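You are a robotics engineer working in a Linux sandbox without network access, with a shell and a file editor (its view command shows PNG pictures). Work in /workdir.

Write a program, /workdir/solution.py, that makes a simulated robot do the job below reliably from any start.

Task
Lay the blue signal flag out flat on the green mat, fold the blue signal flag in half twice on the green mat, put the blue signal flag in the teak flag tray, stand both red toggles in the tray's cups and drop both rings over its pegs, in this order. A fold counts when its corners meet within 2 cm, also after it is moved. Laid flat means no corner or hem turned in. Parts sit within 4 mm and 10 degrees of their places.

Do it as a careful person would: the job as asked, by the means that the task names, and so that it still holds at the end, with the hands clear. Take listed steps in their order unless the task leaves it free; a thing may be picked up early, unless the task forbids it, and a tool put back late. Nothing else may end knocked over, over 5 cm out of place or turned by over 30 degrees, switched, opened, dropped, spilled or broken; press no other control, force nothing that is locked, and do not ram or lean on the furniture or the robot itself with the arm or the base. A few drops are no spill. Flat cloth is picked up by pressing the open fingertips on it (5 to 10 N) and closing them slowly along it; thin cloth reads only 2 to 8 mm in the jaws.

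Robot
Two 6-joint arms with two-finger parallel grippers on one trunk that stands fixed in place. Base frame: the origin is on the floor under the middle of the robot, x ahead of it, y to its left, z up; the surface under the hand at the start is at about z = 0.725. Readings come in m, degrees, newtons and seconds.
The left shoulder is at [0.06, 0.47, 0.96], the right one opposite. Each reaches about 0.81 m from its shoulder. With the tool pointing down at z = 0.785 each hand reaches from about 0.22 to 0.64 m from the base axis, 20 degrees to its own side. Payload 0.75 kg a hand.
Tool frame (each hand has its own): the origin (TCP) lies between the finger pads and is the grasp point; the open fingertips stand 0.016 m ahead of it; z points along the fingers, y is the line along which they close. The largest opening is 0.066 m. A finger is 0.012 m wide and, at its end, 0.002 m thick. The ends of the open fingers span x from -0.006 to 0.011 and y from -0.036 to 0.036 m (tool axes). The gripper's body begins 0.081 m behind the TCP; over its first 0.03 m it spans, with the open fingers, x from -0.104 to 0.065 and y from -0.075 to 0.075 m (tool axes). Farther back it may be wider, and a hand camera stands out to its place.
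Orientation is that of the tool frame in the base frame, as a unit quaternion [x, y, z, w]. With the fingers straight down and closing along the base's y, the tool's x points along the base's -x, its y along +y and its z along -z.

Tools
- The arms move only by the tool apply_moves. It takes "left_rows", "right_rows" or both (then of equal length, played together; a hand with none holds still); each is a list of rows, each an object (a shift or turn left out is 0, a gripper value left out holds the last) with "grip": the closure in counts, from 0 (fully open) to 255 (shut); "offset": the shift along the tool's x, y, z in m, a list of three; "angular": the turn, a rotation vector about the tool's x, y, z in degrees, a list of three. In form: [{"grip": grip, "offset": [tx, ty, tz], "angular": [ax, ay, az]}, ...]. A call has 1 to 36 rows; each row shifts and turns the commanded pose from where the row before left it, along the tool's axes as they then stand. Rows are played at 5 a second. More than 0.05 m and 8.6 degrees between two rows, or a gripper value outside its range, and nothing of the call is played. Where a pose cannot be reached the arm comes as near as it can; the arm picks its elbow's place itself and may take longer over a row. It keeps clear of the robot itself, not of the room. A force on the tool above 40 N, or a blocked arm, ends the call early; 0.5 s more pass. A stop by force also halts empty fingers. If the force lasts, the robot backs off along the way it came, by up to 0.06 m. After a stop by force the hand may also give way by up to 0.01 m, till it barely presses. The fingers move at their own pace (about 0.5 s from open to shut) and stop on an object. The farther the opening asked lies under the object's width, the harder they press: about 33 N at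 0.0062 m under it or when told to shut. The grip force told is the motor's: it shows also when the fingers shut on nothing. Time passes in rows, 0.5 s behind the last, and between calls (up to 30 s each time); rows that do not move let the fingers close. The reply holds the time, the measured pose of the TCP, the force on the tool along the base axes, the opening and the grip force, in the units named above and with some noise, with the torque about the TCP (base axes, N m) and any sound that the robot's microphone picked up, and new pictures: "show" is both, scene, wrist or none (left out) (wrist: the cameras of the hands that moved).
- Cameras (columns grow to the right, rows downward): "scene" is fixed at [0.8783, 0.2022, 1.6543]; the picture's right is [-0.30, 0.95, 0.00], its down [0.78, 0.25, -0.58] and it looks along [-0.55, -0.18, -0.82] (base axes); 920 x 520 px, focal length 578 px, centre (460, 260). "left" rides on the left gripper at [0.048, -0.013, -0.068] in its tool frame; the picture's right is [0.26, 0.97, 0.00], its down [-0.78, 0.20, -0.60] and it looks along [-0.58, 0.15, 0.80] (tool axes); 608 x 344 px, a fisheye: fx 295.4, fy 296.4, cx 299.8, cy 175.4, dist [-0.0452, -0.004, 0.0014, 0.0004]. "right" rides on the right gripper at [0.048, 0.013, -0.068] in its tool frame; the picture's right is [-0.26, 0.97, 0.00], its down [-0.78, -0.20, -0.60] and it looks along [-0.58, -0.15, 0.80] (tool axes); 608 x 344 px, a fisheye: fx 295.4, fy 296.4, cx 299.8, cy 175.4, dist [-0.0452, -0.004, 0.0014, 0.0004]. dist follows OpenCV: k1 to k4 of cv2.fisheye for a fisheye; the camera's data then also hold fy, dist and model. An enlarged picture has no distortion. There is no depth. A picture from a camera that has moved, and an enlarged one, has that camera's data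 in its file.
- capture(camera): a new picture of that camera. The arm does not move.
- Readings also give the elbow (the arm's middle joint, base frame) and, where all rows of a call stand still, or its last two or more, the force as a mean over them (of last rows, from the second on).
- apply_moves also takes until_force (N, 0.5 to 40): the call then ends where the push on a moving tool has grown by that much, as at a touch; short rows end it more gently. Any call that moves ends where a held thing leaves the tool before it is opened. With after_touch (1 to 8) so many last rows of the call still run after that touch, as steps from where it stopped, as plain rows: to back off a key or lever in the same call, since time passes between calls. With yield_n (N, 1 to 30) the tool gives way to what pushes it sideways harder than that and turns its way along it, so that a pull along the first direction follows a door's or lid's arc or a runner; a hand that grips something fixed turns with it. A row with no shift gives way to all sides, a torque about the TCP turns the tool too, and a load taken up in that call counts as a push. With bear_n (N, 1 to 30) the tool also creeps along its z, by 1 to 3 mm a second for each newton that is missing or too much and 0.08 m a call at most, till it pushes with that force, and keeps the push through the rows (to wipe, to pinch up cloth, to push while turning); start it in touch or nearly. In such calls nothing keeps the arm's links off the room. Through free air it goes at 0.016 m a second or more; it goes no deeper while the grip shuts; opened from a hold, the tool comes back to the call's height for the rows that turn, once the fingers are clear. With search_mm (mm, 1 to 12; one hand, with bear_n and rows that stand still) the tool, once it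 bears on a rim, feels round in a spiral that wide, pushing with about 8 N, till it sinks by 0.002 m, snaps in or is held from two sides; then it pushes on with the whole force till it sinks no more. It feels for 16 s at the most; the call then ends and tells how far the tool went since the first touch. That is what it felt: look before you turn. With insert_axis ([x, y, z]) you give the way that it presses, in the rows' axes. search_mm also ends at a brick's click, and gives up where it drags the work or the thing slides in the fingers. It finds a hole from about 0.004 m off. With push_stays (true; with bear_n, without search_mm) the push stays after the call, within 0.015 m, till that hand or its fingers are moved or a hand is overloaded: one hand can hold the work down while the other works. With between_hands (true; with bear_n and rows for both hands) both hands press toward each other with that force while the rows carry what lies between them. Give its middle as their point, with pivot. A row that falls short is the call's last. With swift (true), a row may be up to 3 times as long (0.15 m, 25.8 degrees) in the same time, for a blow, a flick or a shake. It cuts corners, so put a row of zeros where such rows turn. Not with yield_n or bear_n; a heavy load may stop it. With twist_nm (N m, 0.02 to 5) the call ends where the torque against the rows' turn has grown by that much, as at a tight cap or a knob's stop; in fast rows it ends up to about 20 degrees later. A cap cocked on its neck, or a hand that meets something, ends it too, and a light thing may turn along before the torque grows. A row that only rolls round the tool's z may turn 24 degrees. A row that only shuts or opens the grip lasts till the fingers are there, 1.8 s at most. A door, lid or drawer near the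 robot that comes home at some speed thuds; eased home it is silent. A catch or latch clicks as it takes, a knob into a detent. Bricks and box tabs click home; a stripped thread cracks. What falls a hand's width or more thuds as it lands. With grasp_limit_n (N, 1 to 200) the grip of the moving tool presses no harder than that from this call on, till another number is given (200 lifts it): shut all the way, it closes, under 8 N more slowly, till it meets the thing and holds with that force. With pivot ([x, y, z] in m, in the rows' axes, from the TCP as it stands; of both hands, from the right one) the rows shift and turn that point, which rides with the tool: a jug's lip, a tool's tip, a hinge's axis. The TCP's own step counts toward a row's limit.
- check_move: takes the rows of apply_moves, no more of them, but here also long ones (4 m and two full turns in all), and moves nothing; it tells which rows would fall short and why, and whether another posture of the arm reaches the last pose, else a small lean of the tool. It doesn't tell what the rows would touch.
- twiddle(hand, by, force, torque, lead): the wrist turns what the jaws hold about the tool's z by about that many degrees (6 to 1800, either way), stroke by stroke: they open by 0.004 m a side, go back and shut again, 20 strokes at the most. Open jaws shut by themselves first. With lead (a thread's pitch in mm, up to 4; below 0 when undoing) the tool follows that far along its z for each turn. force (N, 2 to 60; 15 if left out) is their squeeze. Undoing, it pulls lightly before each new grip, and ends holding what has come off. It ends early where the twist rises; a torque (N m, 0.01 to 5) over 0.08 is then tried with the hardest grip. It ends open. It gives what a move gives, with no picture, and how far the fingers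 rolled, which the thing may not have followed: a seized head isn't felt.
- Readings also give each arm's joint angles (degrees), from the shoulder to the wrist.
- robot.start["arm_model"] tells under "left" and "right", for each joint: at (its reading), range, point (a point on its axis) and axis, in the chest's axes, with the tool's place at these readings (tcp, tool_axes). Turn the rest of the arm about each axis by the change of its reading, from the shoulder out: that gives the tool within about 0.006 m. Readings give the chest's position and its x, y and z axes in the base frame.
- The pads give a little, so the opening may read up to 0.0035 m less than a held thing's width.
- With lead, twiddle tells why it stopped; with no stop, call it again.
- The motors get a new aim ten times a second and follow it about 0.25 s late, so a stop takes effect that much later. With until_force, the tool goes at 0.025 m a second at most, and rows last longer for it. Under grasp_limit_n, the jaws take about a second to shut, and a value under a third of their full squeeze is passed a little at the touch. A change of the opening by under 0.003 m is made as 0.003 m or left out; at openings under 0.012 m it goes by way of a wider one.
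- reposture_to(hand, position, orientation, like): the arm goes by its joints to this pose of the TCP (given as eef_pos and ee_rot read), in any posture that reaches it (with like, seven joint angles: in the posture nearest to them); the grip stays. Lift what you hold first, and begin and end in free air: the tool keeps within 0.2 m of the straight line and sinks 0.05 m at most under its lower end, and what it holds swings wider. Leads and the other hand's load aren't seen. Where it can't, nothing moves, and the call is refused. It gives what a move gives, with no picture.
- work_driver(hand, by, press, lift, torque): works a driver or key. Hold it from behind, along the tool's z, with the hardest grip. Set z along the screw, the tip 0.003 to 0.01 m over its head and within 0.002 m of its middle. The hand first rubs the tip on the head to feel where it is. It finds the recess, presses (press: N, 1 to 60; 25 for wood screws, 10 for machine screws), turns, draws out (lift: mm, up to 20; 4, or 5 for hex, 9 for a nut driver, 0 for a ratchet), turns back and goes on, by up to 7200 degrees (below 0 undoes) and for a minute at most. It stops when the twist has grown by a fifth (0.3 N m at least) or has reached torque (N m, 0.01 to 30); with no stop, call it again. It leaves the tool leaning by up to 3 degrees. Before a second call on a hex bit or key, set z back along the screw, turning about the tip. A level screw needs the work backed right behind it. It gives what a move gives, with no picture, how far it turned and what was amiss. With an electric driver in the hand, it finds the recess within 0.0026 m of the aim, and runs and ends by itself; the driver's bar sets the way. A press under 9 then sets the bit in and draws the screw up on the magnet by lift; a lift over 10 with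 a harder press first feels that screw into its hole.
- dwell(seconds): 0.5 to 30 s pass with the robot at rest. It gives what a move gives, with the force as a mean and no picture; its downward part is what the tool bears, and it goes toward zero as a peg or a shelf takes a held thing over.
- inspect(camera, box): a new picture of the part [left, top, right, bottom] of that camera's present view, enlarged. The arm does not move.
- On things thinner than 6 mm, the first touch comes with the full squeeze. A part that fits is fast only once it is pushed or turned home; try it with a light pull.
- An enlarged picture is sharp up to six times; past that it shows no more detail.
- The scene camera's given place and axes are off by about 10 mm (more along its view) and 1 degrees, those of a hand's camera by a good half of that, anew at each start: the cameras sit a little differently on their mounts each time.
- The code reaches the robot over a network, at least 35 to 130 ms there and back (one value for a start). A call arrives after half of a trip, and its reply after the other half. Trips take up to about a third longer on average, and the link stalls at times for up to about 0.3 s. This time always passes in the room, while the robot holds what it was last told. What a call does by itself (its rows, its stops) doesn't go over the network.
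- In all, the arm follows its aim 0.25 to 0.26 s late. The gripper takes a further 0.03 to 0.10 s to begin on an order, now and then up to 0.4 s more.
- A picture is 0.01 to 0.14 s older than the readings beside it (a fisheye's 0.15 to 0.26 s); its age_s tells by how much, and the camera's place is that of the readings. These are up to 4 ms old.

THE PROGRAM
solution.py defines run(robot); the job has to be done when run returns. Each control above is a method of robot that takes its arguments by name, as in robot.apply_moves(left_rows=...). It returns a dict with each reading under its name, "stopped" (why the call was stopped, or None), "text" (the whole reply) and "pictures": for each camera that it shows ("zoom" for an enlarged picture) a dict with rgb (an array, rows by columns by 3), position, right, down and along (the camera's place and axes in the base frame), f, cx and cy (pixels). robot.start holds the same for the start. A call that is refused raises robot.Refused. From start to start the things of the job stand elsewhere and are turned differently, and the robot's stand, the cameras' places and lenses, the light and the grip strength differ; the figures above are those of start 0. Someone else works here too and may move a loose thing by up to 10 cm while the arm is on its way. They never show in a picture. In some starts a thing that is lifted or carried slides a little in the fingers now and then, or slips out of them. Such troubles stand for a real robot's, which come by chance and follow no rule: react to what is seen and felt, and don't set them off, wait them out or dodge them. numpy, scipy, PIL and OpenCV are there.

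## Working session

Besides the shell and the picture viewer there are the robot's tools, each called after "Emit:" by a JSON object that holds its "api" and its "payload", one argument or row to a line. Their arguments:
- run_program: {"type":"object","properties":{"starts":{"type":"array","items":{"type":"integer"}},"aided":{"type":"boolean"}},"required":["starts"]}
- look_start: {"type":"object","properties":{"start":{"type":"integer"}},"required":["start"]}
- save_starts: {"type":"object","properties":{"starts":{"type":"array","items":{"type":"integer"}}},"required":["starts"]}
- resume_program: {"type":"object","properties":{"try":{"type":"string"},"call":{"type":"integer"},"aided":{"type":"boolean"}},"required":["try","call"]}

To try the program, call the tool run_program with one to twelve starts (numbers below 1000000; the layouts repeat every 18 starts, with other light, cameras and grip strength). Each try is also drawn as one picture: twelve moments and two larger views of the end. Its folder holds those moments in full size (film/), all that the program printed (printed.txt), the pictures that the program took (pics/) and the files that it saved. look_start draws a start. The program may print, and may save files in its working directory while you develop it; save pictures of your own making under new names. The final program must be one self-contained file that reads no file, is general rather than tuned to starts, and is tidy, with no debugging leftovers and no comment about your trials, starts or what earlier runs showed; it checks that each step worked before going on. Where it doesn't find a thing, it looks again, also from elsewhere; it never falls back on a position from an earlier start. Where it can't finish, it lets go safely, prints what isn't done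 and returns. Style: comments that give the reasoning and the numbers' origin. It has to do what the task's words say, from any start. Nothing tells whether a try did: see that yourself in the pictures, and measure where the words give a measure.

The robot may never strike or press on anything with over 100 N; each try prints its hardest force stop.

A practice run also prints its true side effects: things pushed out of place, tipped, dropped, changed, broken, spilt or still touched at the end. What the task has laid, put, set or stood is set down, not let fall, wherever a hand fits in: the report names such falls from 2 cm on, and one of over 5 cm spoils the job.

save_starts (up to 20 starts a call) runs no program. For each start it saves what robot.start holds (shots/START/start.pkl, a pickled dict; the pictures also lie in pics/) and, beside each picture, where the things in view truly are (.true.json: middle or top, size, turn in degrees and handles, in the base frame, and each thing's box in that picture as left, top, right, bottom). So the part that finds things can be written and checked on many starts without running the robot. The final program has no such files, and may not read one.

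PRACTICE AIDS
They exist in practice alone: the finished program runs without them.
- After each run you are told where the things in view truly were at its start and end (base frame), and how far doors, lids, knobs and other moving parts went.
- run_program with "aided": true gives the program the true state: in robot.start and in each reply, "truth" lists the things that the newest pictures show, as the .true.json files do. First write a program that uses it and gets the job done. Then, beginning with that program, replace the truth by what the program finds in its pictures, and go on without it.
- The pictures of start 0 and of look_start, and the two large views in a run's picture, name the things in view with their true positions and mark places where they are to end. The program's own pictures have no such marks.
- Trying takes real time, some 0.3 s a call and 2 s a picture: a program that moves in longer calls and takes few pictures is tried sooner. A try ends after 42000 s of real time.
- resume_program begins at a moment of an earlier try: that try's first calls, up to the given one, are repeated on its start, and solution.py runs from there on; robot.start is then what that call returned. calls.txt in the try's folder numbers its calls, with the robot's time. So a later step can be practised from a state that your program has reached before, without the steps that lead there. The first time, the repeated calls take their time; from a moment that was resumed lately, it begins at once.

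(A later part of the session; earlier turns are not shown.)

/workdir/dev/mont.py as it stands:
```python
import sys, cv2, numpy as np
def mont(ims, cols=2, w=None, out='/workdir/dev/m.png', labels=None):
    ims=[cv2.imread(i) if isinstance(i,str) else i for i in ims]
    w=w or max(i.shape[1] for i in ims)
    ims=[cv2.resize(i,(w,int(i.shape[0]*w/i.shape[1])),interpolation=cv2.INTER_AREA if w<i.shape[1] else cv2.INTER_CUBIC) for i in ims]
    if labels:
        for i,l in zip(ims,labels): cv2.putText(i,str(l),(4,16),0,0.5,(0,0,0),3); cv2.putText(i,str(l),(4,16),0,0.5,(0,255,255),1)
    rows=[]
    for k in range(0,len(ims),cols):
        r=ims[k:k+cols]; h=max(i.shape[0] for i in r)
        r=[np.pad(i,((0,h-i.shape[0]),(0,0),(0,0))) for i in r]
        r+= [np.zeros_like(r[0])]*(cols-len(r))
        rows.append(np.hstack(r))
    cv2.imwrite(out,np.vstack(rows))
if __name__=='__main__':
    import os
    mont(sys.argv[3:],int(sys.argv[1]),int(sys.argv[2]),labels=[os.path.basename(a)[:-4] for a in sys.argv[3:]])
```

View /workdir/dev/m.png

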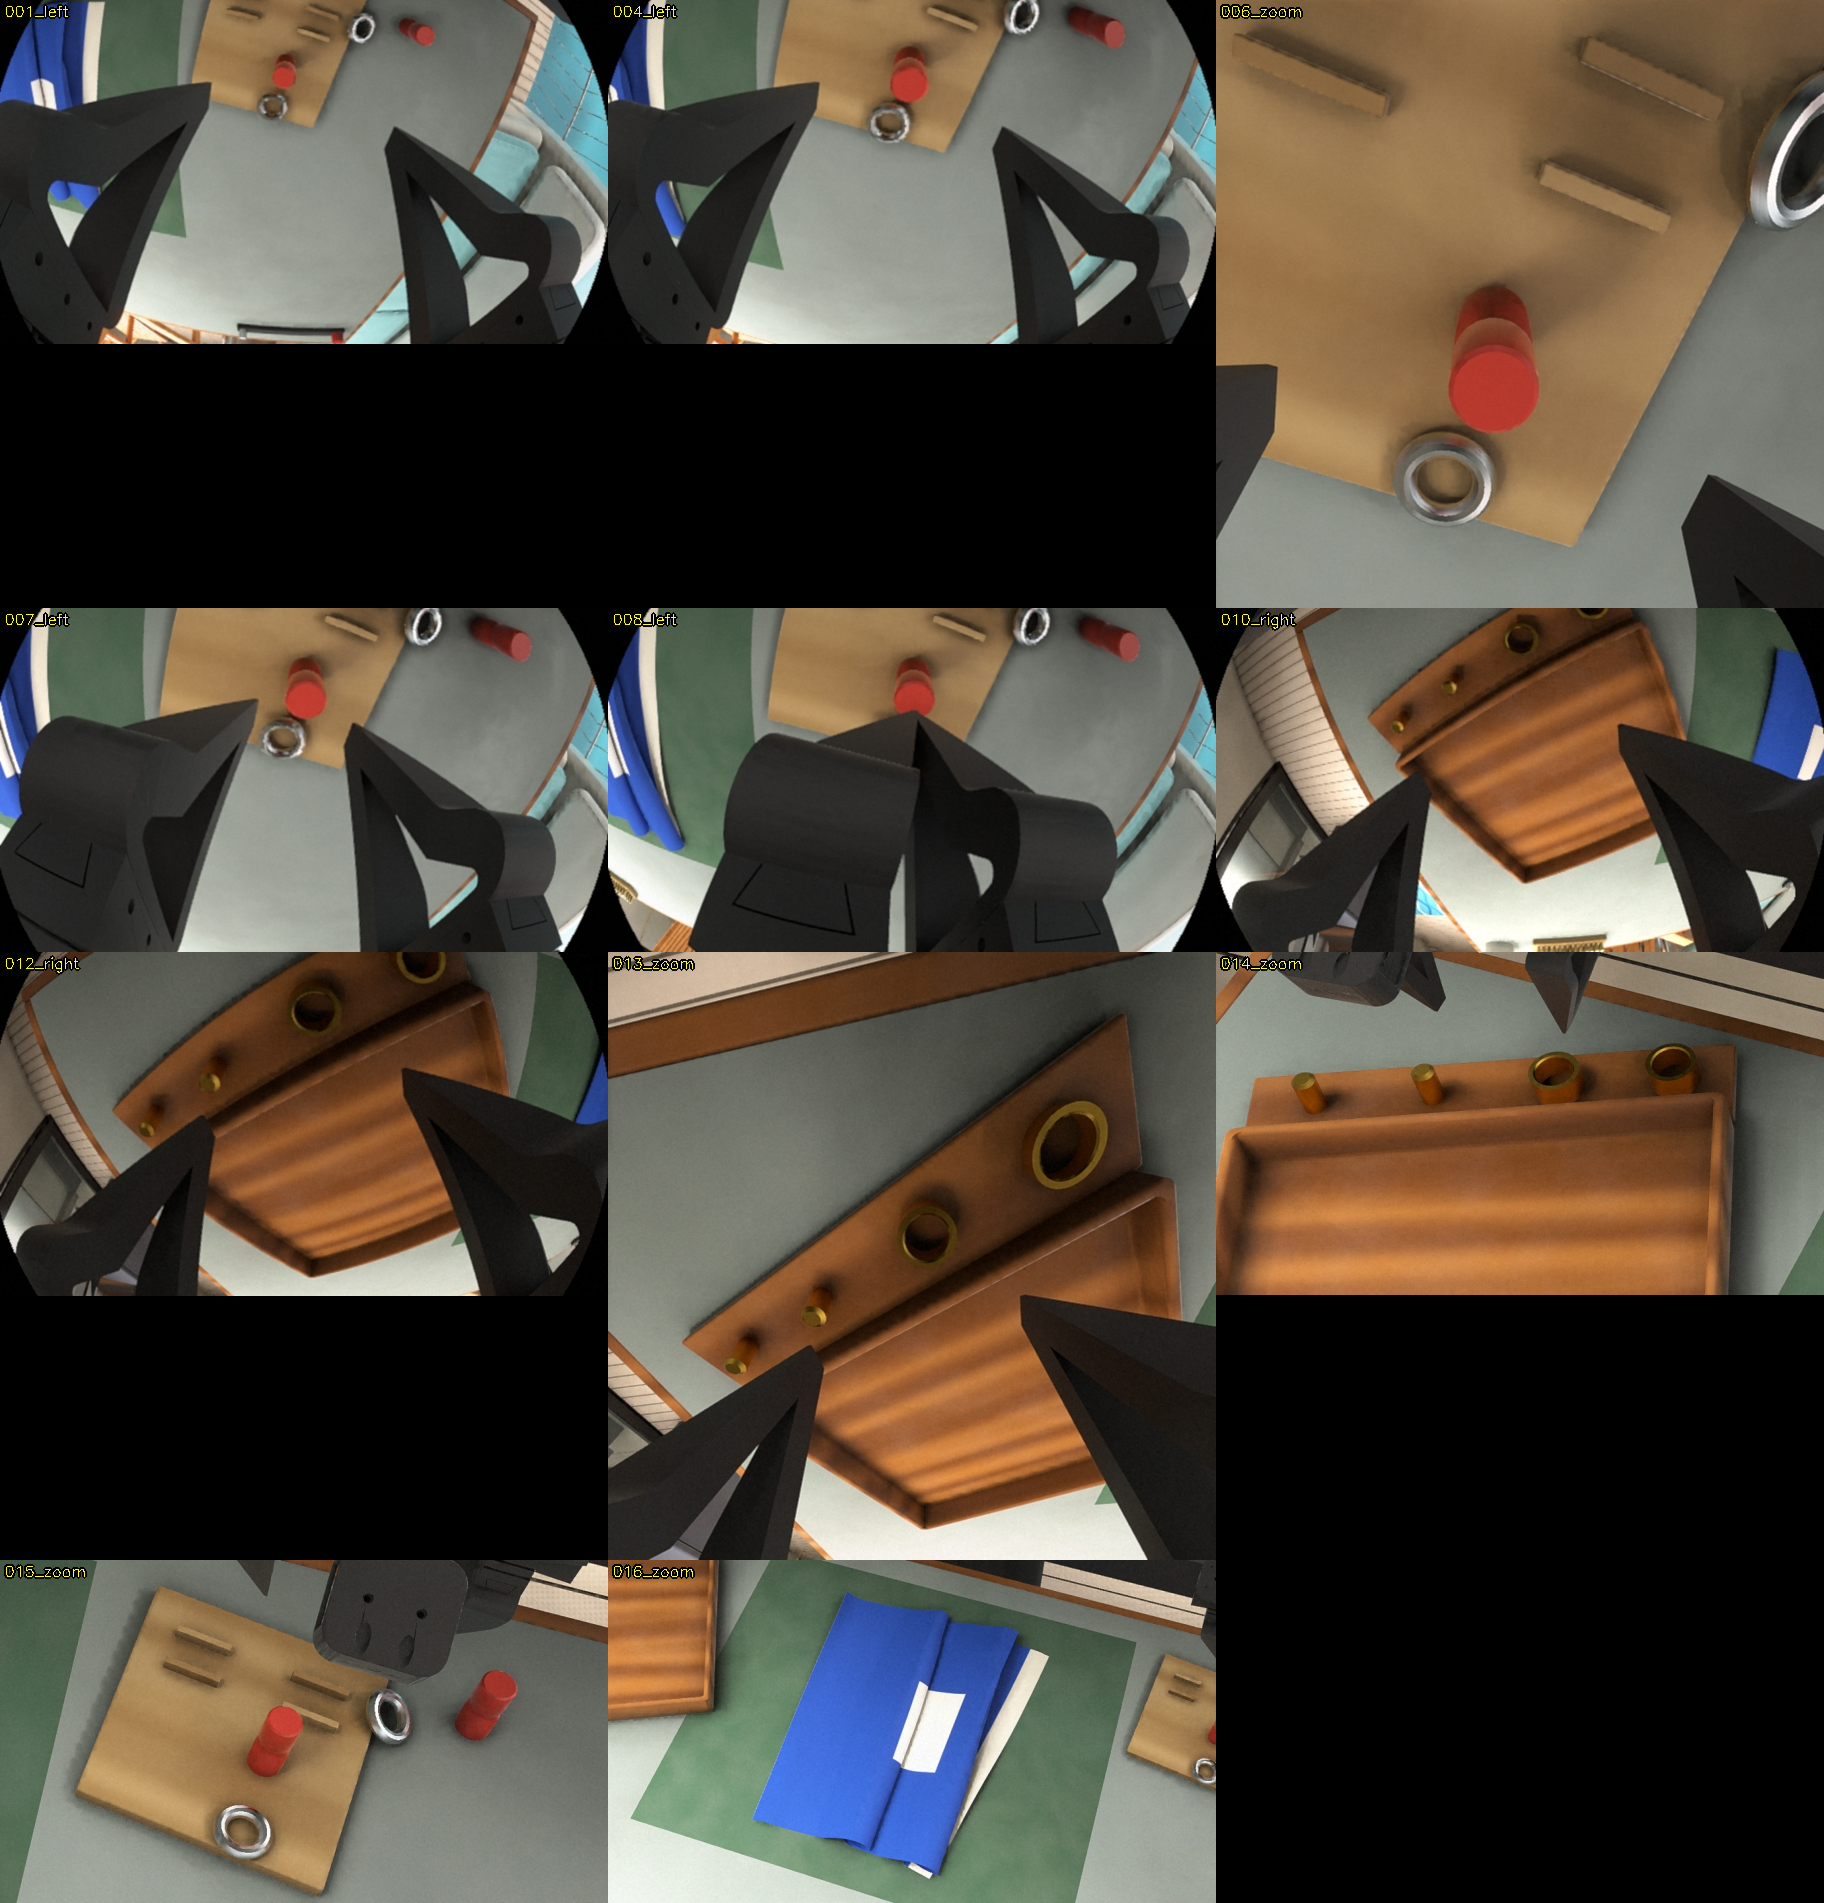

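```bash
cd /workdir; cat > dev/xlib.py <<'E'
import numpy as np, pickle, time, os
from scipy.spatial.transform import Rotation as Rot
D=Rot.from_quat([0,1,0,0])
SH={'left':np.array([0.06,0.47,0.96]),'right':np.array([0.06,-0.47,0.96])}
def ori(yaw=0,tilt=0,roll=0,az=None):
    if az is None: return Rot.from_euler('ZYX',[yaw,-tilt,roll],degrees=True)*D
    a=np.radians(az)
    return Rot.from_rotvec(np.radians(tilt)*np.array([np.sin(a),-np.cos(a),0]))*Rot.from_euler('z',yaw,degrees=True)*D
def pose(r,h): return np.array(r[h+'_eef_pos']), Rot.from_quat(r[h+'_ee_rot'])
def nrows(a,b,step,ang):
    return int(max(1,np.ceil(np.linalg.norm(b[0]-a[0])/step),np.ceil(np.degrees((a[1].inv()*b[1]).magnitude())/ang)))
def rows_to(a,b,n,g0=None,g1=None):
    p0,R0=a;p1,R1=b
    rv=(R0.inv()*R1).as_rotvec()
    out=[];R=R0
    for i in range(n):
        d={'offset':R.inv().apply((p1-p0)/n).tolist(),'angular':np.degrees(rv/n).tolist()}
        if g1 is not None: d['grip']=float(g0+(g1-g0)*(i+1)/n) if g0 is not None else g1
        out.append(d);R=R*Rot.from_rotvec(rv/n)
    return out
def thing(r,name): return [t for t in r['truth'] if t['name']==name]
class X:
    def __init__(s,robot):
        s.robot=robot; s.r=robot.start; s.log=[('start',robot.start)]
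        s.cmd={h:pose(s.r,h) for h in SH}; s.g={h:0 for h in SH}
    def rep(s,tag,hs):
        r=s.r
        for h in hs:
            q,Q=pose(r,h);p,R=s.cmd[h]
            print(f"{tag:10s}{h[0]} t{r['t']:.1f} p",np.round(q,4),'err',np.round((q-p)*1000,1),np.round(np.degrees((Q*R.inv()).as_rotvec()),1),'F',r[h+'_ft_force'],'w',r[h+'_grip_width'],r[h+'_grasp_force'],r['stopped'] or '')
    def go(s,tag='',step=0.03,ang=6,n=None,hold=0,grip=None,sync=False,quiet=False,**k):
        "left=/right= : pose or list of poses"
        T={h:k.pop(h) for h in list(k) if h in SH}
        T={h:(v if isinstance(v,list) else [v]) for h,v in T.items()}
        rows={h:[] for h in T}
        for i in range(len(next(iter(T.values())))):
            tg={h:(np.array(T[h][i][0],float),T[h][i][1]) for h in T}
            m=n or max(nrows(s.cmd[h],tg[h],step,ang) for h in T)
            for h in T:
                rows[h]+=rows_to(s.cmd[h],tg[h],m,s.g[h],grip); s.cmd[h]=tg[h]
                if grip is not None: s.g[h]=grip
        for h in T: rows[h]+=[{}]*hold
        N=len(rows[h])
        for a in range(0,N,36):
            kk=dict(k)
            if a+36<N: kk.pop('show',None)
            s.r=s.robot.apply_moves(**{h+'_rows':rows[h][a:a+36] for h in T},**kk)
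            if s.r['stopped']: break
        s.log.append((tag,s.r))
        if not quiet: s.rep(tag,T)
        if sync or s.r['stopped']:
            for h in T: s.cmd[h]=(pose(s.r,h)[0],s.cmd[h][1])
        return s.r
    def shot(s,cam,tag='',box=None):
        r=s.robot.capture(camera=cam) if box is None else s.robot.inspect(camera=cam,box=[int(b) for b in box])
        s.log.append((tag,r)); return r
    def flag(s,r=None):
        f=thing(r or s.r,'blue signal flag')
        if f: f=f[0]; print('   flag',f['own_corners'],'open',f['lies_open'],'top',f['top_z'])
        return f
    def save(s): pickle.dump(s.log,open('log.pkl','wb'))
E
cat > solution.py <<'E'
import sys; sys.path.insert(0,'/workdir/dev')
from xlib import *
def run(robot):
    x=X(robot); rng=np.random.default_rng(1)
    m=np.array(thing(robot.start,'green mat')[0]['top'])
    park={'left':([0.30,0.50,1.0],ori(-20)),'right':([0.30,-0.50,1.0],ori(20))}
    x.go(**park)
    x.shot('scene','scene')
    for h,sg in (('left',1),('right',-1)):
        for i in range(16):
            for _ in range(1000):
                yaw=rng.uniform(-110,30)*sg; z=rng.uniform(0.80,1.05); tilt=rng.uniform(-25,15); roll=rng.uniform(-12,12)
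                R=ori(yaw,tilt,roll)
                look=m+[rng.uniform(-.05,.05),rng.uniform(-.05,.05),0]
                d=R.apply([-0.45,0.1*sg,0.85]); d/=np.linalg.norm(d)
                cam=look-d*(z+0.068-look[2])/-d[2]
                p=cam-R.apply([0.048,-0.013*sg,-0.068])
                w=p-R.apply([0,0,0.2])
                if p[0]>0.27 and 0.3<np.linalg.norm(w-SH[h])<0.57 and p[2]>0.80 and w[0]>0.25: break
            x.go(**{h:(p,R)},hold=4,show='wrist',tag='cal',step=0.04,ang=8)
        x.go(**{h:park[h]})
    x.save()
E
```

```text
(no output)
```

Emit:
{"api": "run_program", "payload": {
  "starts": [0,3,9,11],
  "aided": true
}}

```text
start 0: the program ran to its end; ended at 108 s after 36 calls; force stops 0; side effects: none; picture: runs/003_start0/film.png
truly, at the start (base frame, m): blue signal flag middle [0.416, 0.02, 0.732], its own corners [[0.277, 0.141, 0.725], [0.268, -0.113, 0.736], [0.568, -0.105, 0.725], [0.572, 0.09, 0.727]], 63% lying open; green mat top [0.415, 0.005, 0.725], turned -90.0 degrees; teak flag tray inside top [0.408, -0.359, 0.731], turned -66.0 degrees; teak flag tray middle [0.385, -0.369, 0.741], turned -66.0 degrees; flag toggle middle [0.268, 0.445, 0.747], turned 27.0 degrees; halyard ring middle [0.282, 0.4, 0.735], turned -65.0 degrees; flag toggle middle [0.329, 0.341, 0.756], turned -42.0 degrees; halyard ring middle [0.374, 0.336, 0.737], turned -177.0 degrees; toggle board middle [0.314, 0.325, 0.733], turned -98.0 degrees
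truly, at the end (base frame, m): blue signal flag middle [0.416, 0.02, 0.732], its own corners [[0.277, 0.141, 0.725], [0.268, -0.113, 0.736], [0.568, -0.105, 0.725], [0.572, 0.09, 0.727]], 63% lying open; green mat top [0.415, 0.005, 0.725], turned -90.0 degrees; teak flag tray inside top [0.408, -0.359, 0.731], turned -66.0 degrees; teak flag tray middle [0.385, -0.369, 0.741], turned -66.0 degrees; flag toggle middle [0.268, 0.445, 0.747], turned 27.0 degrees; halyard ring middle [0.282, 0.4, 0.735], turned -65.0 degrees; flag toggle middle [0.329, 0.341, 0.756], turned -42.0 degrees; halyard ring middle [0.374, 0.336, 0.737], turned -177.0 degrees; toggle board middle [0.314, 0.325, 0.733], turned -98.0 degrees
4. ] [1.3 0.7 0.6] F [5.0, -7.2, -0.6] w 0.0659 0.0 
cal       l t49.3 p [0.3152 0.0807 0.9583] err [  0.3  -1.3 -11. ] [ 1.3  0.6 -0.6] F [4.3, -6.7, 1.7] w 0.0659 0.0 
cal       l t52.3 p [0.385  0.1887 1.04  ] err [ -0.8  -0.4 -11.2] [0.8 1.3 0.1] F [1.6, -1.5, -2.4] w 0.0659 0.1 
cal       l t54.3 p [0.3748 0.1612 1.0406] err [1.  1.  0.7] [-0.3 -0.   0.2] F [2.2, -2.5, 2.0] w 0.0659 0.1 
          l t57.6 p [0.3026 0.4987 0.9949] err [ 2.6 -1.3 -5.1] [-1.1  0.3 -0.5] F [4.6, 0.5, 1.7] w 0.0659 0.1 
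cal       r t61.6 p [0.3227 0.0034 1.0034] err [1.  0.  3.8] [0.1 0.1 0.1] F [-4.3, -7.8, -5.0] w 0.0659 0.1 
cal       r t65.4 p [ 0.406  -0.0888  0.8334] err [-0.5  2.1  5.5] [ 0.4 -0.1  0.1] F [0.5, 0.3, 1.5] w 0.0659 0.0 
cal       r t67.2 p [ 0.3975 -0.1011  0.9002] err [-1.1 -0.8  2.7] [ 0.1  0.  -0.4] F [-7.0, -7.0, -1.1] w 0.0659 0.0 
cal       r t70.2 p [ 0.3006 -0.0579  1.0109] err [  3.8  -0.7 -16.9] [-1.6  0.9  0.2] F [0.3, -1.1, -3.0] w 0.0659 0.0 
cal       r t73.0 p [ 0.3614 -0.0619  0.942 ] err [0.4 1.9 6.6] [ 0.6 -0.3  0.2] F [0.1, -0.8, 1.4] w 0.0659 0.0 
cal       r t75.1 p [ 0.3335 -0.0585  0.827 ] err [3.7 0.3 8.2] [ 0.4 -0.3 -0.1] F [1.1, 0.7, 2.0] w 0.0659 0.1 
cal       r t77.3 p [ 0.3009 -0.0871  0.944 ] err [-0.5  2.1 -8.2] [-0.8  0.2 -0.1] F [3.3, 5.7, 0.3] w 0.0659 0.0 
cal       r t80.5 p [ 0.3196 -0.0014  0.8406] err [ 1.7 -5.2  3.4] [-0.5 -0.2  0.1] F [-3.3, -5.2, 0.7] w 0.0659 0.0 
cal       r t84.1 p [ 0.4034 -0.0904  0.917 ] err [-1.  -0.1  3.5] [ 0.2 -0.  -0.1] F [-3.8, -4.3, -0.2] w 0.0659 0.1 
cal       r t87.9 p [0.4021 0.0195 0.8228] err [ 0.4 -2.   3.5] [-0.1  0.1 -0. ] F [-2.0, -3.8, 0.9] w 0.0659 0.0 
cal       r t91.7 p [ 0.3482 -0.0114  0.8658] err [ -1.6  -3.9 -20.3] [-2.1  0.9 -0.2] F [1.4, 2.7, -2.4] w 0.0659 0.0 
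cal       r t93.6 p [ 0.3741 -0.0831  0.8981] err [ -2.    0.9 -13.6] [-1.3  0.8  0.2] F [3.3, 4.4, -1.5] w 0.0659 0.1 
cal       r t96.2 p [ 0.3735 -0.0773  0.9343] err [ -1.8  -1.4 -17.3] [-1.6  1.3  0.4] F [4.3, 4.4, 0.5] w 0.0659 0.1 
cal       r t98.4 p [0.312  0.0115 0.8787] err [ 1.1 -1.   4. ] [-0.1  0.1  0.1] F [-0.2, -3.6, 0.9] w 0.0659 0.0 
cal       r t102.0 p [ 0.467  -0.1527  0.8692] err [-0.4  1.   3.2] [-0.1  0.1  0. ] F [-6.2, -3.9, -0.3] w 0.0659 0.0 
cal       r t104.3 p [ 0.3349 -0.0594  0.9015] err [-0.5 -2.5  4. ] [ 0.1 -0.3 -0. ] F [-3.6, -6.5, -1.0] w 0.0659 0.2 
          r t108.1 p [ 0.3    -0.4976  0.9922] err [ 0.   2.4 -7.8] [0.7 1.4 0.4] F [0.5, -0.4, -3.2] w 0.0659 0.2

start 3: the program ran to its end; ended at 96 s after 36 calls; force stops 0; side effects: none; picture: runs/003_start3/film.png
truly, at the start (base frame, m): blue signal flag middle [0.416, -0.03, 0.732], its own corners [[0.277, 0.091, 0.725], [0.268, -0.163, 0.736], [0.568, -0.155, 0.725], [0.572, 0.04, 0.727]], 63% lying open; green mat top [0.415, -0.045, 0.725], turned -90.0 degrees; teak flag tray inside top [0.394, -0.436, 0.731], turned -101.0 degrees; teak flag tray middle [0.369, -0.431, 0.741], turned -101.0 degrees; flag toggle middle [0.297, 0.31, 0.734], turned -86.0 degrees; halyard ring middle [0.353, 0.386, 0.728], turned -95.0 degrees; flag toggle middle [0.429, 0.309, 0.756], turned 125.0 degrees; halyard ring middle [0.327, 0.241, 0.737], turned 90.0 degrees; toggle board middle [0.389, 0.27, 0.733], turned -91.0 degrees
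truly, at the end (base frame, m): blue signal flag middle [0.416, -0.03, 0.732], its own corners [[0.277, 0.091, 0.725], [0.268, -0.163, 0.736], [0.568, -0.155, 0.725], [0.572, 0.04, 0.727]], 63% lying open; green mat top [0.415, -0.045, 0.725], turned -90.0 degrees; teak flag tray inside top [0.394, -0.436, 0.731], turned -101.0 degrees; teak flag tray middle [0.369, -0.431, 0.741], turned -101.0 degrees; flag toggle middle [0.297, 0.31, 0.734], turned -86.0 degrees; halyard ring middle [0.353, 0.386, 0.728], turned -95.0 degrees; flag toggle middle [0.429, 0.309, 0.756], turned 125.0 degrees; halyard ring middle [0.327, 0.241, 0.737], turned 90.0 degrees; toggle board middle [0.389, 0.27, 0.733], turned -91.0 degrees
 0.2] F [-4.0, 4.7, -0.4] w 0.066 0.0 
cal       l t41.2 p [ 0.3274 -0.01    0.8775] err [0.7 0.3 5.9] [-0.1 -0.5 -0.3] F [-1.5, 3.1, 0.4] w 0.066 0.0 
cal       l t43.6 p [0.348  0.0297 0.8887] err [ -1.9   0.4 -11.5] [ 1.   0.4 -0.1] F [1.4, -3.8, -1.0] w 0.066 0.0 
cal       l t46.2 p [0.4336 0.0293 0.8714] err [-2.  -2.3  3. ] [-0.2  0.   0.1] F [-6.1, 6.2, -0.2] w 0.066 0.2 
          l t50.2 p [0.3015 0.5006 0.9939] err [ 1.5  0.6 -6.1] [-1.7  0.5 -0.4] F [2.5, 0.6, -0.2] w 0.066 0.1 
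cal       r t54.0 p [ 0.3493 -0.0608  0.9046] err [ 3.4 -4.2  1.7] [-0.4 -0.6 -0. ] F [-3.5, -5.7, 0.2] w 0.066 0.0 
cal       r t57.0 p [ 0.3371 -0.109   0.8861] err [  1.7  -2.1 -11.4] [-1.3  0.7 -0.4] F [2.4, 4.3, -1.4] w 0.066 0.1 
cal       r t59.2 p [ 0.3391 -0.1548  0.9892] err [  0.6   1.2 -11.1] [-1.5  0.8  0.2] F [0.4, 1.1, -2.7] w 0.066 0.1 
cal       r t61.5 p [ 0.3887 -0.0999  0.9344] err [-2.3 -0.2  2.5] [-0.5 -0.3  0.4] F [-4.4, -3.8, -1.0] w 0.066 0.0 
cal       r t64.9 p [ 0.4519 -0.219   0.9325] err [  1.4  -0.8 -12.2] [-0.7  1.2 -0. ] F [2.5, 3.4, -1.1] w 0.066 0.0 
cal       r t67.1 p [ 0.4087 -0.1102  0.8689] err [ 1.6 -2.6  1.7] [ 0.1 -0.3 -0.2] F [-5.8, -6.8, -1.1] w 0.066 0.1 
cal       r t69.7 p [ 0.3665 -0.1037  0.8744] err [  1.5  -2.7 -11.7] [-1.4  0.7 -0.1] F [3.5, 5.4, -0.6] w 0.066 0.1 
cal       r t72.0 p [ 0.4041 -0.1152  0.9054] err [-1.4 -0.6  1.9] [-0.2 -0.2 -0.2] F [-5.2, -4.0, -0.5] w 0.066 0.0 
cal       r t74.6 p [ 0.3939 -0.1204  0.9653] err [-0.1 -0.2  2.5] [-0.3 -0.   0.5] F [-3.3, -4.7, -0.4] w 0.066 0.1 
cal       r t77.2 p [ 0.2871 -0.2741  1.0458] err [ 0.9  0.3 -2.4] [-0.6 -0.2 -0.1] F [3.5, 2.0, 0.2] w 0.066 0.1 
cal       r t79.6 p [ 0.385  -0.1356  0.9992] err [-0.4 -2.4  3.2] [-0.1 -0.4 -0.6] F [-4.2, -5.9, -2.4] w 0.066 0.1 
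cal       r t82.3 p [ 0.3885 -0.0921  0.8333] err [ 4.2 -0.9  4.6] [-0.1 -0.6  0.1] F [-0.2, 0.0, 1.2] w 0.066 0.0 
cal       r t84.7 p [ 0.3825 -0.1168  0.9941] err [ -1.6   0.7 -16.5] [-1.4  1.3 -0. ] F [-0.8, -0.2, -2.3] w 0.066 0.3 
cal       r t87.3 p [ 0.2914 -0.044   0.9176] err [  2.5  -0.2 -10.1] [-1.2 -0.   0.2] F [2.0, 3.9, -0.3] w 0.066 0.0 
cal       r t89.5 p [ 0.2853 -0.0129  1.0098] err [  0.3  -0.2 -17.9] [-2.3  0.2  0.4] F [-0.8, 0.8, -2.1] w 0.066 0.0 
cal       r t91.7 p [ 0.2994 -0.0187  0.8893] err [ 3.5 -0.5  6.5] [ 0.2 -0.4 -0. ] F [0.8, 0.8, 1.6] w 0.066 0.0 
          r t95.6 p [ 0.2983 -0.4995  0.9967] err [-1.7  0.5 -3.3] [0.5 0.3 0. ] F [-1.5, -0.2, -2.4] w 0.066 0.0

start 9: the program ran to its end; ended at 100 s after 36 calls; force stops 0; side effects: none; picture: runs/003_start9/film.png
truly, at the start (base frame, m): blue signal flag middle [0.416, 0.07, 0.732], its own corners [[0.277, 0.191, 0.725], [0.268, -0.063, 0.736], [0.568, -0.055, 0.725], [0.572, 0.14, 0.727]], 63% lying open; green mat top [0.415, 0.055, 0.725], turned -90.0 degrees; teak flag tray inside top [0.438, -0.302, 0.731], turned -63.0 degrees; teak flag tray middle [0.416, -0.314, 0.741], turned -63.0 degrees; flag toggle middle [0.254, 0.485, 0.747], turned -100.0 degrees; halyard ring middle [0.353, 0.441, 0.737], turned 67.0 degrees; flag toggle middle [0.252, 0.315, 0.734], turned 90.0 degrees; halyard ring middle [0.341, 0.323, 0.737], turned -137.0 degrees; toggle board middle [0.343, 0.381, 0.733], turned -84.0 degrees
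truly, at the end (base frame, m): blue signal flag middle [0.416, 0.07, 0.732], its own corners [[0.277, 0.191, 0.725], [0.268, -0.063, 0.736], [0.568, -0.055, 0.725], [0.572, 0.14, 0.727]], 63% lying open; green mat top [0.415, 0.055, 0.725], turned -90.0 degrees; teak flag tray inside top [0.438, -0.302, 0.731], turned -63.0 degrees; teak flag tray middle [0.416, -0.314, 0.741], turned -63.0 degrees; flag toggle middle [0.254, 0.485, 0.747], turned -100.0 degrees; halyard ring middle [0.353, 0.441, 0.737], turned 67.0 degrees; flag toggle middle [0.252, 0.315, 0.734], turned 90.0 degrees; halyard ring middle [0.341, 0.323, 0.737], turned -137.0 degrees; toggle board middle [0.343, 0.381, 0.733], turned -84.0 degrees
8  4.1] [-0.5 -0.5 -0.3] F [-4.8, 5.0, 0.5] w 0.066 0.0 
cal       l t43.0 p [0.3959 0.1166 0.9411] err [  0.2   0.3 -11.5] [1.  1.  0.3] F [5.6, -6.3, 0.8] w 0.066 0.0 
cal       l t47.7 p [0.3686 0.0837 0.8395] err [ -0.2   0.9 -10.1] [ 0.7  0.6 -0.5] F [5.1, -5.1, -1.2] w 0.066 0.2 
cal       l t52.3 p [0.4003 0.0805 0.8431] err [ 1.8 -0.3  2.5] [-0.3 -0.3  0.1] F [0.0, 0.8, 0.8] w 0.066 0.0 
          l t56.0 p [0.3011 0.4988 0.9956] err [ 1.1 -1.2 -4.4] [-1.   0.3 -0.5] F [3.2, -0.2, 0.2] w 0.066 0.1 
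cal       r t59.2 p [ 0.3441 -0.1518  1.055 ] err [-0.4 -1.5  2.3] [ 0.4 -0.2 -0.4] F [-4.2, -4.2, -2.7] w 0.066 0.1 
cal       r t61.9 p [ 0.4084 -0.0407  0.8297] err [1.9 0.2 1.8] [-0.1 -0.3  0.1] F [-3.0, -4.2, 0.5] w 0.066 0.1 
cal       r t63.9 p [ 0.3315 -0.0097  0.815 ] err [ 1.7 -0.9 -3.8] [-0.1 -0.1  0.1] F [-0.4, -1.7, -0.6] w 0.066 0.1 
cal       r t66.0 p [ 0.3011 -0.0358  0.9403] err [ -0.3   3.4 -11.9] [-1.1  0.1  0. ] F [2.0, 6.3, -0.3] w 0.066 0.0 
cal       r t69.2 p [0.3212 0.0513 0.8408] err [ 3.3 -2.5  3.6] [-0.6 -0.2  0.2] F [-3.2, -5.9, 0.5] w 0.066 0.0 
cal       r t72.9 p [ 0.4657 -0.1026  0.8688] err [-1.7  1.1  2.8] [ 0.2 -0.  -0.2] F [-6.9, -4.2, 0.2] w 0.066 0.0 
cal       r t75.3 p [ 0.3375 -0.0084  0.8997] err [ 2.1 -1.5  2.2] [ 0.1 -0.  -0.1] F [-3.6, -6.7, -1.1] w 0.066 0.1 
cal       r t77.4 p [ 0.3399 -0.0535  0.9876] err [  1.4   2.5 -12.7] [-1.2  0.5  0.4] F [2.5, 4.0, 0.0] w 0.066 0.1 
cal       r t79.8 p [ 0.4483 -0.1175  0.9487] err [-2.2  0.7  4. ] [ 0.2 -0.4 -0.1] F [-6.6, -4.9, -1.4] w 0.066 0.0 
cal       r t81.9 p [ 0.3657 -0.0036  0.8898] err [ 0.7 -2.6  3.7] [-0.4 -0.2 -0.1] F [-3.5, -5.8, -0.8] w 0.066 0.0 
cal       r t84.7 p [ 0.2871 -0.1711  1.0445] err [ 0.9  3.3 -3.7] [-0.7  0.1 -0.1] F [3.3, 4.4, 0.3] w 0.066 0.1 
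cal       r t87.7 p [ 0.3917 -0.0263  0.8157] err [ 3.3 -0.1  3. ] [ 0.2 -0.5 -0.3] F [-4.6, -6.3, 0.6] w 0.066 0.0 
cal       r t90.0 p [ 0.3525 -0.1236  0.9307] err [ 1.8  2.3 -9.3] [-0.7  1.1 -0.1] F [4.5, 5.0, -0.7] w 0.066 0.0 
cal       r t92.0 p [ 0.3354 -0.0424  0.8915] err [ 0.2 -1.4  4.2] [-0.1  0.   0.2] F [-3.5, -3.7, 0.6] w 0.066 0.1 
cal       r t94.1 p [ 0.2935 -0.0997  1.0133] err [  0.   -1.4 -15. ] [-1.3  0.6  0.2] F [-0.9, 0.9, -3.2] w 0.066 0.0 
cal       r t96.3 p [ 0.3612 -0.0584  0.9973] err [-1.9 -0.1  2.8] [-0.   0.1 -0. ] F [-4.8, -5.8, -2.7] w 0.066 0.0 
          r t99.8 p [ 0.3012 -0.4963  0.9976] err [ 1.2  3.7 -2.4] [1.3 0.4 0.2] F [3.9, -0.6, 0.9] w 0.066 0.0

start 11: the program ran to its end; ended at 102 s after 36 calls; force stops 0; side effects: none; picture: runs/003_start11/film.png
truly, at the start (base frame, m): blue signal flag middle [0.416, 0.07, 0.732], its own corners [[0.277, 0.191, 0.725], [0.268, -0.063, 0.736], [0.568, -0.055, 0.725], [0.572, 0.14, 0.727]], 63% lying open; green mat top [0.415, 0.055, 0.725], turned -90.0 degrees; teak flag tray inside top [0.442, -0.31, 0.731], turned -82.0 degrees; teak flag tray middle [0.417, -0.313, 0.741], turned -82.0 degrees; flag toggle middle [0.313, 0.499, 0.747], turned -75.0 degrees; halyard ring middle [0.26, 0.478, 0.728], turned -14.0 degrees; flag toggle middle [0.401, 0.323, 0.756], turned 74.0 degrees; halyard ring middle [0.28, 0.316, 0.734], turned 148.0 degrees; toggle board middle [0.351, 0.381, 0.733], turned -91.0 degrees
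truly, at the end (base frame, m): blue signal flag middle [0.416, 0.07, 0.732], its own corners [[0.277, 0.191, 0.725], [0.268, -0.063, 0.736], [0.568, -0.055, 0.725], [0.572, 0.14, 0.727]], 63% lying open; green mat top [0.415, 0.055, 0.725], turned -90.0 degrees; teak flag tray inside top [0.442, -0.31, 0.731], turned -82.0 degrees; teak flag tray middle [0.417, -0.313, 0.741], turned -82.0 degrees; flag toggle middle [0.313, 0.499, 0.747], turned -75.0 degrees; halyard ring middle [0.26, 0.478, 0.728], turned -14.0 degrees; flag toggle middle [0.401, 0.323, 0.756], turned 74.0 degrees; halyard ring middle [0.28, 0.316, 0.734], turned 148.0 degrees; toggle board middle [0.351, 0.381, 0.733], turned -91.0 degrees
 5.0, 0.4] w 0.0659 0.0 
cal       l t43.9 p [0.3965 0.1174 0.9405] err [  0.8   1.1 -12.1] [1.1 0.8 0.3] F [5.4, -7.6, 0.4] w 0.0659 0.1 
cal       l t48.8 p [0.3669 0.0827 0.838 ] err [ -1.9  -0.1 -11.6] [ 0.8  1.1 -0.7] F [5.3, -5.1, -1.2] w 0.0659 0.0 
cal       l t53.4 p [0.3996 0.0799 0.845 ] err [ 1.1 -0.9  4.4] [-0.4 -0.4  0.1] F [1.4, -0.8, 0.3] w 0.0659 0.1 
          l t57.2 p [0.3027 0.4983 0.9948] err [ 2.7 -1.7 -5.2] [-0.9  0.  -0.5] F [3.6, 0.5, -0.1] w 0.0659 0.1 
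cal       r t60.4 p [ 0.344  -0.1522  1.0556] err [-0.5 -1.9  2.9] [ 0.5 -0.1 -0.3] F [-3.6, -4.0, -3.2] w 0.0659 0.0 
cal       r t63.2 p [ 0.4077 -0.0419  0.8316] err [ 1.2 -1.   3.7] [-0.1  0.1  0.2] F [-5.2, -6.1, -0.6] w 0.0659 0.1 
cal       r t65.2 p [ 0.3311 -0.0105  0.8164] err [ 1.3 -1.7 -2.4] [-0.2  0.2 -0. ] F [-0.8, -3.2, -0.7] w 0.0659 0.0 
cal       r t67.5 p [ 0.3003 -0.0378  0.9407] err [ -1.1   1.4 -11.5] [-1.   0.3 -0.1] F [2.6, 6.1, -0.6] w 0.0659 0.1 
cal       r t70.7 p [0.3186 0.0518 0.8404] err [ 0.7 -2.   3.2] [-0.4 -0.2  0.2] F [-3.6, -8.1, 0.8] w 0.0659 0.1 
cal       r t74.5 p [ 0.4652 -0.1027  0.8682] err [-2.2  1.   2.2] [-0.   0.2  0. ] F [-7.2, -4.7, -0.6] w 0.0659 0.0 
cal       r t76.9 p [ 0.3357 -0.0074  0.8993] err [ 0.3 -0.5  1.8] [ 0.2 -0.   0.2] F [-4.5, -7.4, -1.2] w 0.0659 0.0 
cal       r t79.1 p [ 0.3393 -0.0517  0.9892] err [  0.8   4.3 -11.1] [-1.   0.5  0.4] F [4.8, 6.3, 1.3] w 0.0659 0.1 
cal       r t81.5 p [ 0.4492 -0.117   0.9474] err [-1.3  1.2  2.7] [ 0.3  0.  -0.3] F [-7.1, -5.1, -2.1] w 0.0659 0.0 
cal       r t83.7 p [ 3.683e-01 -6.000e-04  8.891e-01] err [3.3 0.4 3. ] [ 0.1  0.1 -0.1] F [-4.3, -7.9, -0.9] w 0.0659 0.0 
cal       r t86.5 p [ 0.2879 -0.1714  1.0454] err [ 1.7  3.  -2.8] [-0.6  0.4  0.1] F [3.8, 3.8, 2.4] w 0.0659 0.1 
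cal       r t89.5 p [ 0.3879 -0.0238  0.8159] err [-0.5  2.4  3.2] [ 0.3  0.2 -0.4] F [-5.5, -6.5, 0.5] w 0.0659 0.0 
cal       r t92.0 p [ 0.3519 -0.1222  0.9318] err [ 1.2  3.7 -8.2] [-0.6  1.  -0. ] F [3.4, 4.7, 0.0] w 0.0659 0.1 
cal       r t94.0 p [ 0.3351 -0.0437  0.89  ] err [-0.1 -2.7  2.7] [-0.3  0.1  0.1] F [-3.2, -4.6, 0.9] w 0.0659 0.0 
cal       r t96.2 p [ 0.2934 -0.0979  1.0172] err [ -0.1   0.4 -11.1] [-1.3  0.9  0.2] F [-0.7, 0.1, -3.8] w 0.0659 0.1 
cal       r t98.4 p [ 0.3599 -0.0577  0.9994] err [-3.2  0.6  4.9] [ 0.3 -0.1 -0.1] F [-5.2, -6.7, -3.3] w 0.0659 0.0 
          r t102.0 p [ 0.3012 -0.4973  0.9984] err [ 1.2  2.7 -1.6] [1.4 0.6 0.1] F [4.2, 0.2, 1.9] w 0.0659 0.1
```

```bash
ls /workdir/runs
```

```text
002_start0
003_start0
003_start11
003_start3
003_start9
```

```bash
cd /workdir; sed -i 's/^D=Rot/np.set_printoptions(suppress=True,linewidth=200)\n_f=open("log.txt","w")\ndef print(*a):\n    _f.write(" ".join(str(i) for i in a)+"\\n"); _f.flush()\nD=Rot/' dev/xlib.py; python3 dev/mont.py 4 456 $(ls runs/003_start0/pics/*_left.png | sed -n 2,5p) $(ls runs/003_start3/pics/*_left.png | sed -n 6,9p) $(ls runs/003_start9/pics/*_right.png | sed -n 2,5p) $(ls runs/003_start11/pics/*_right.png | sed -n 6,9p)
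```

```text
(no output)
```

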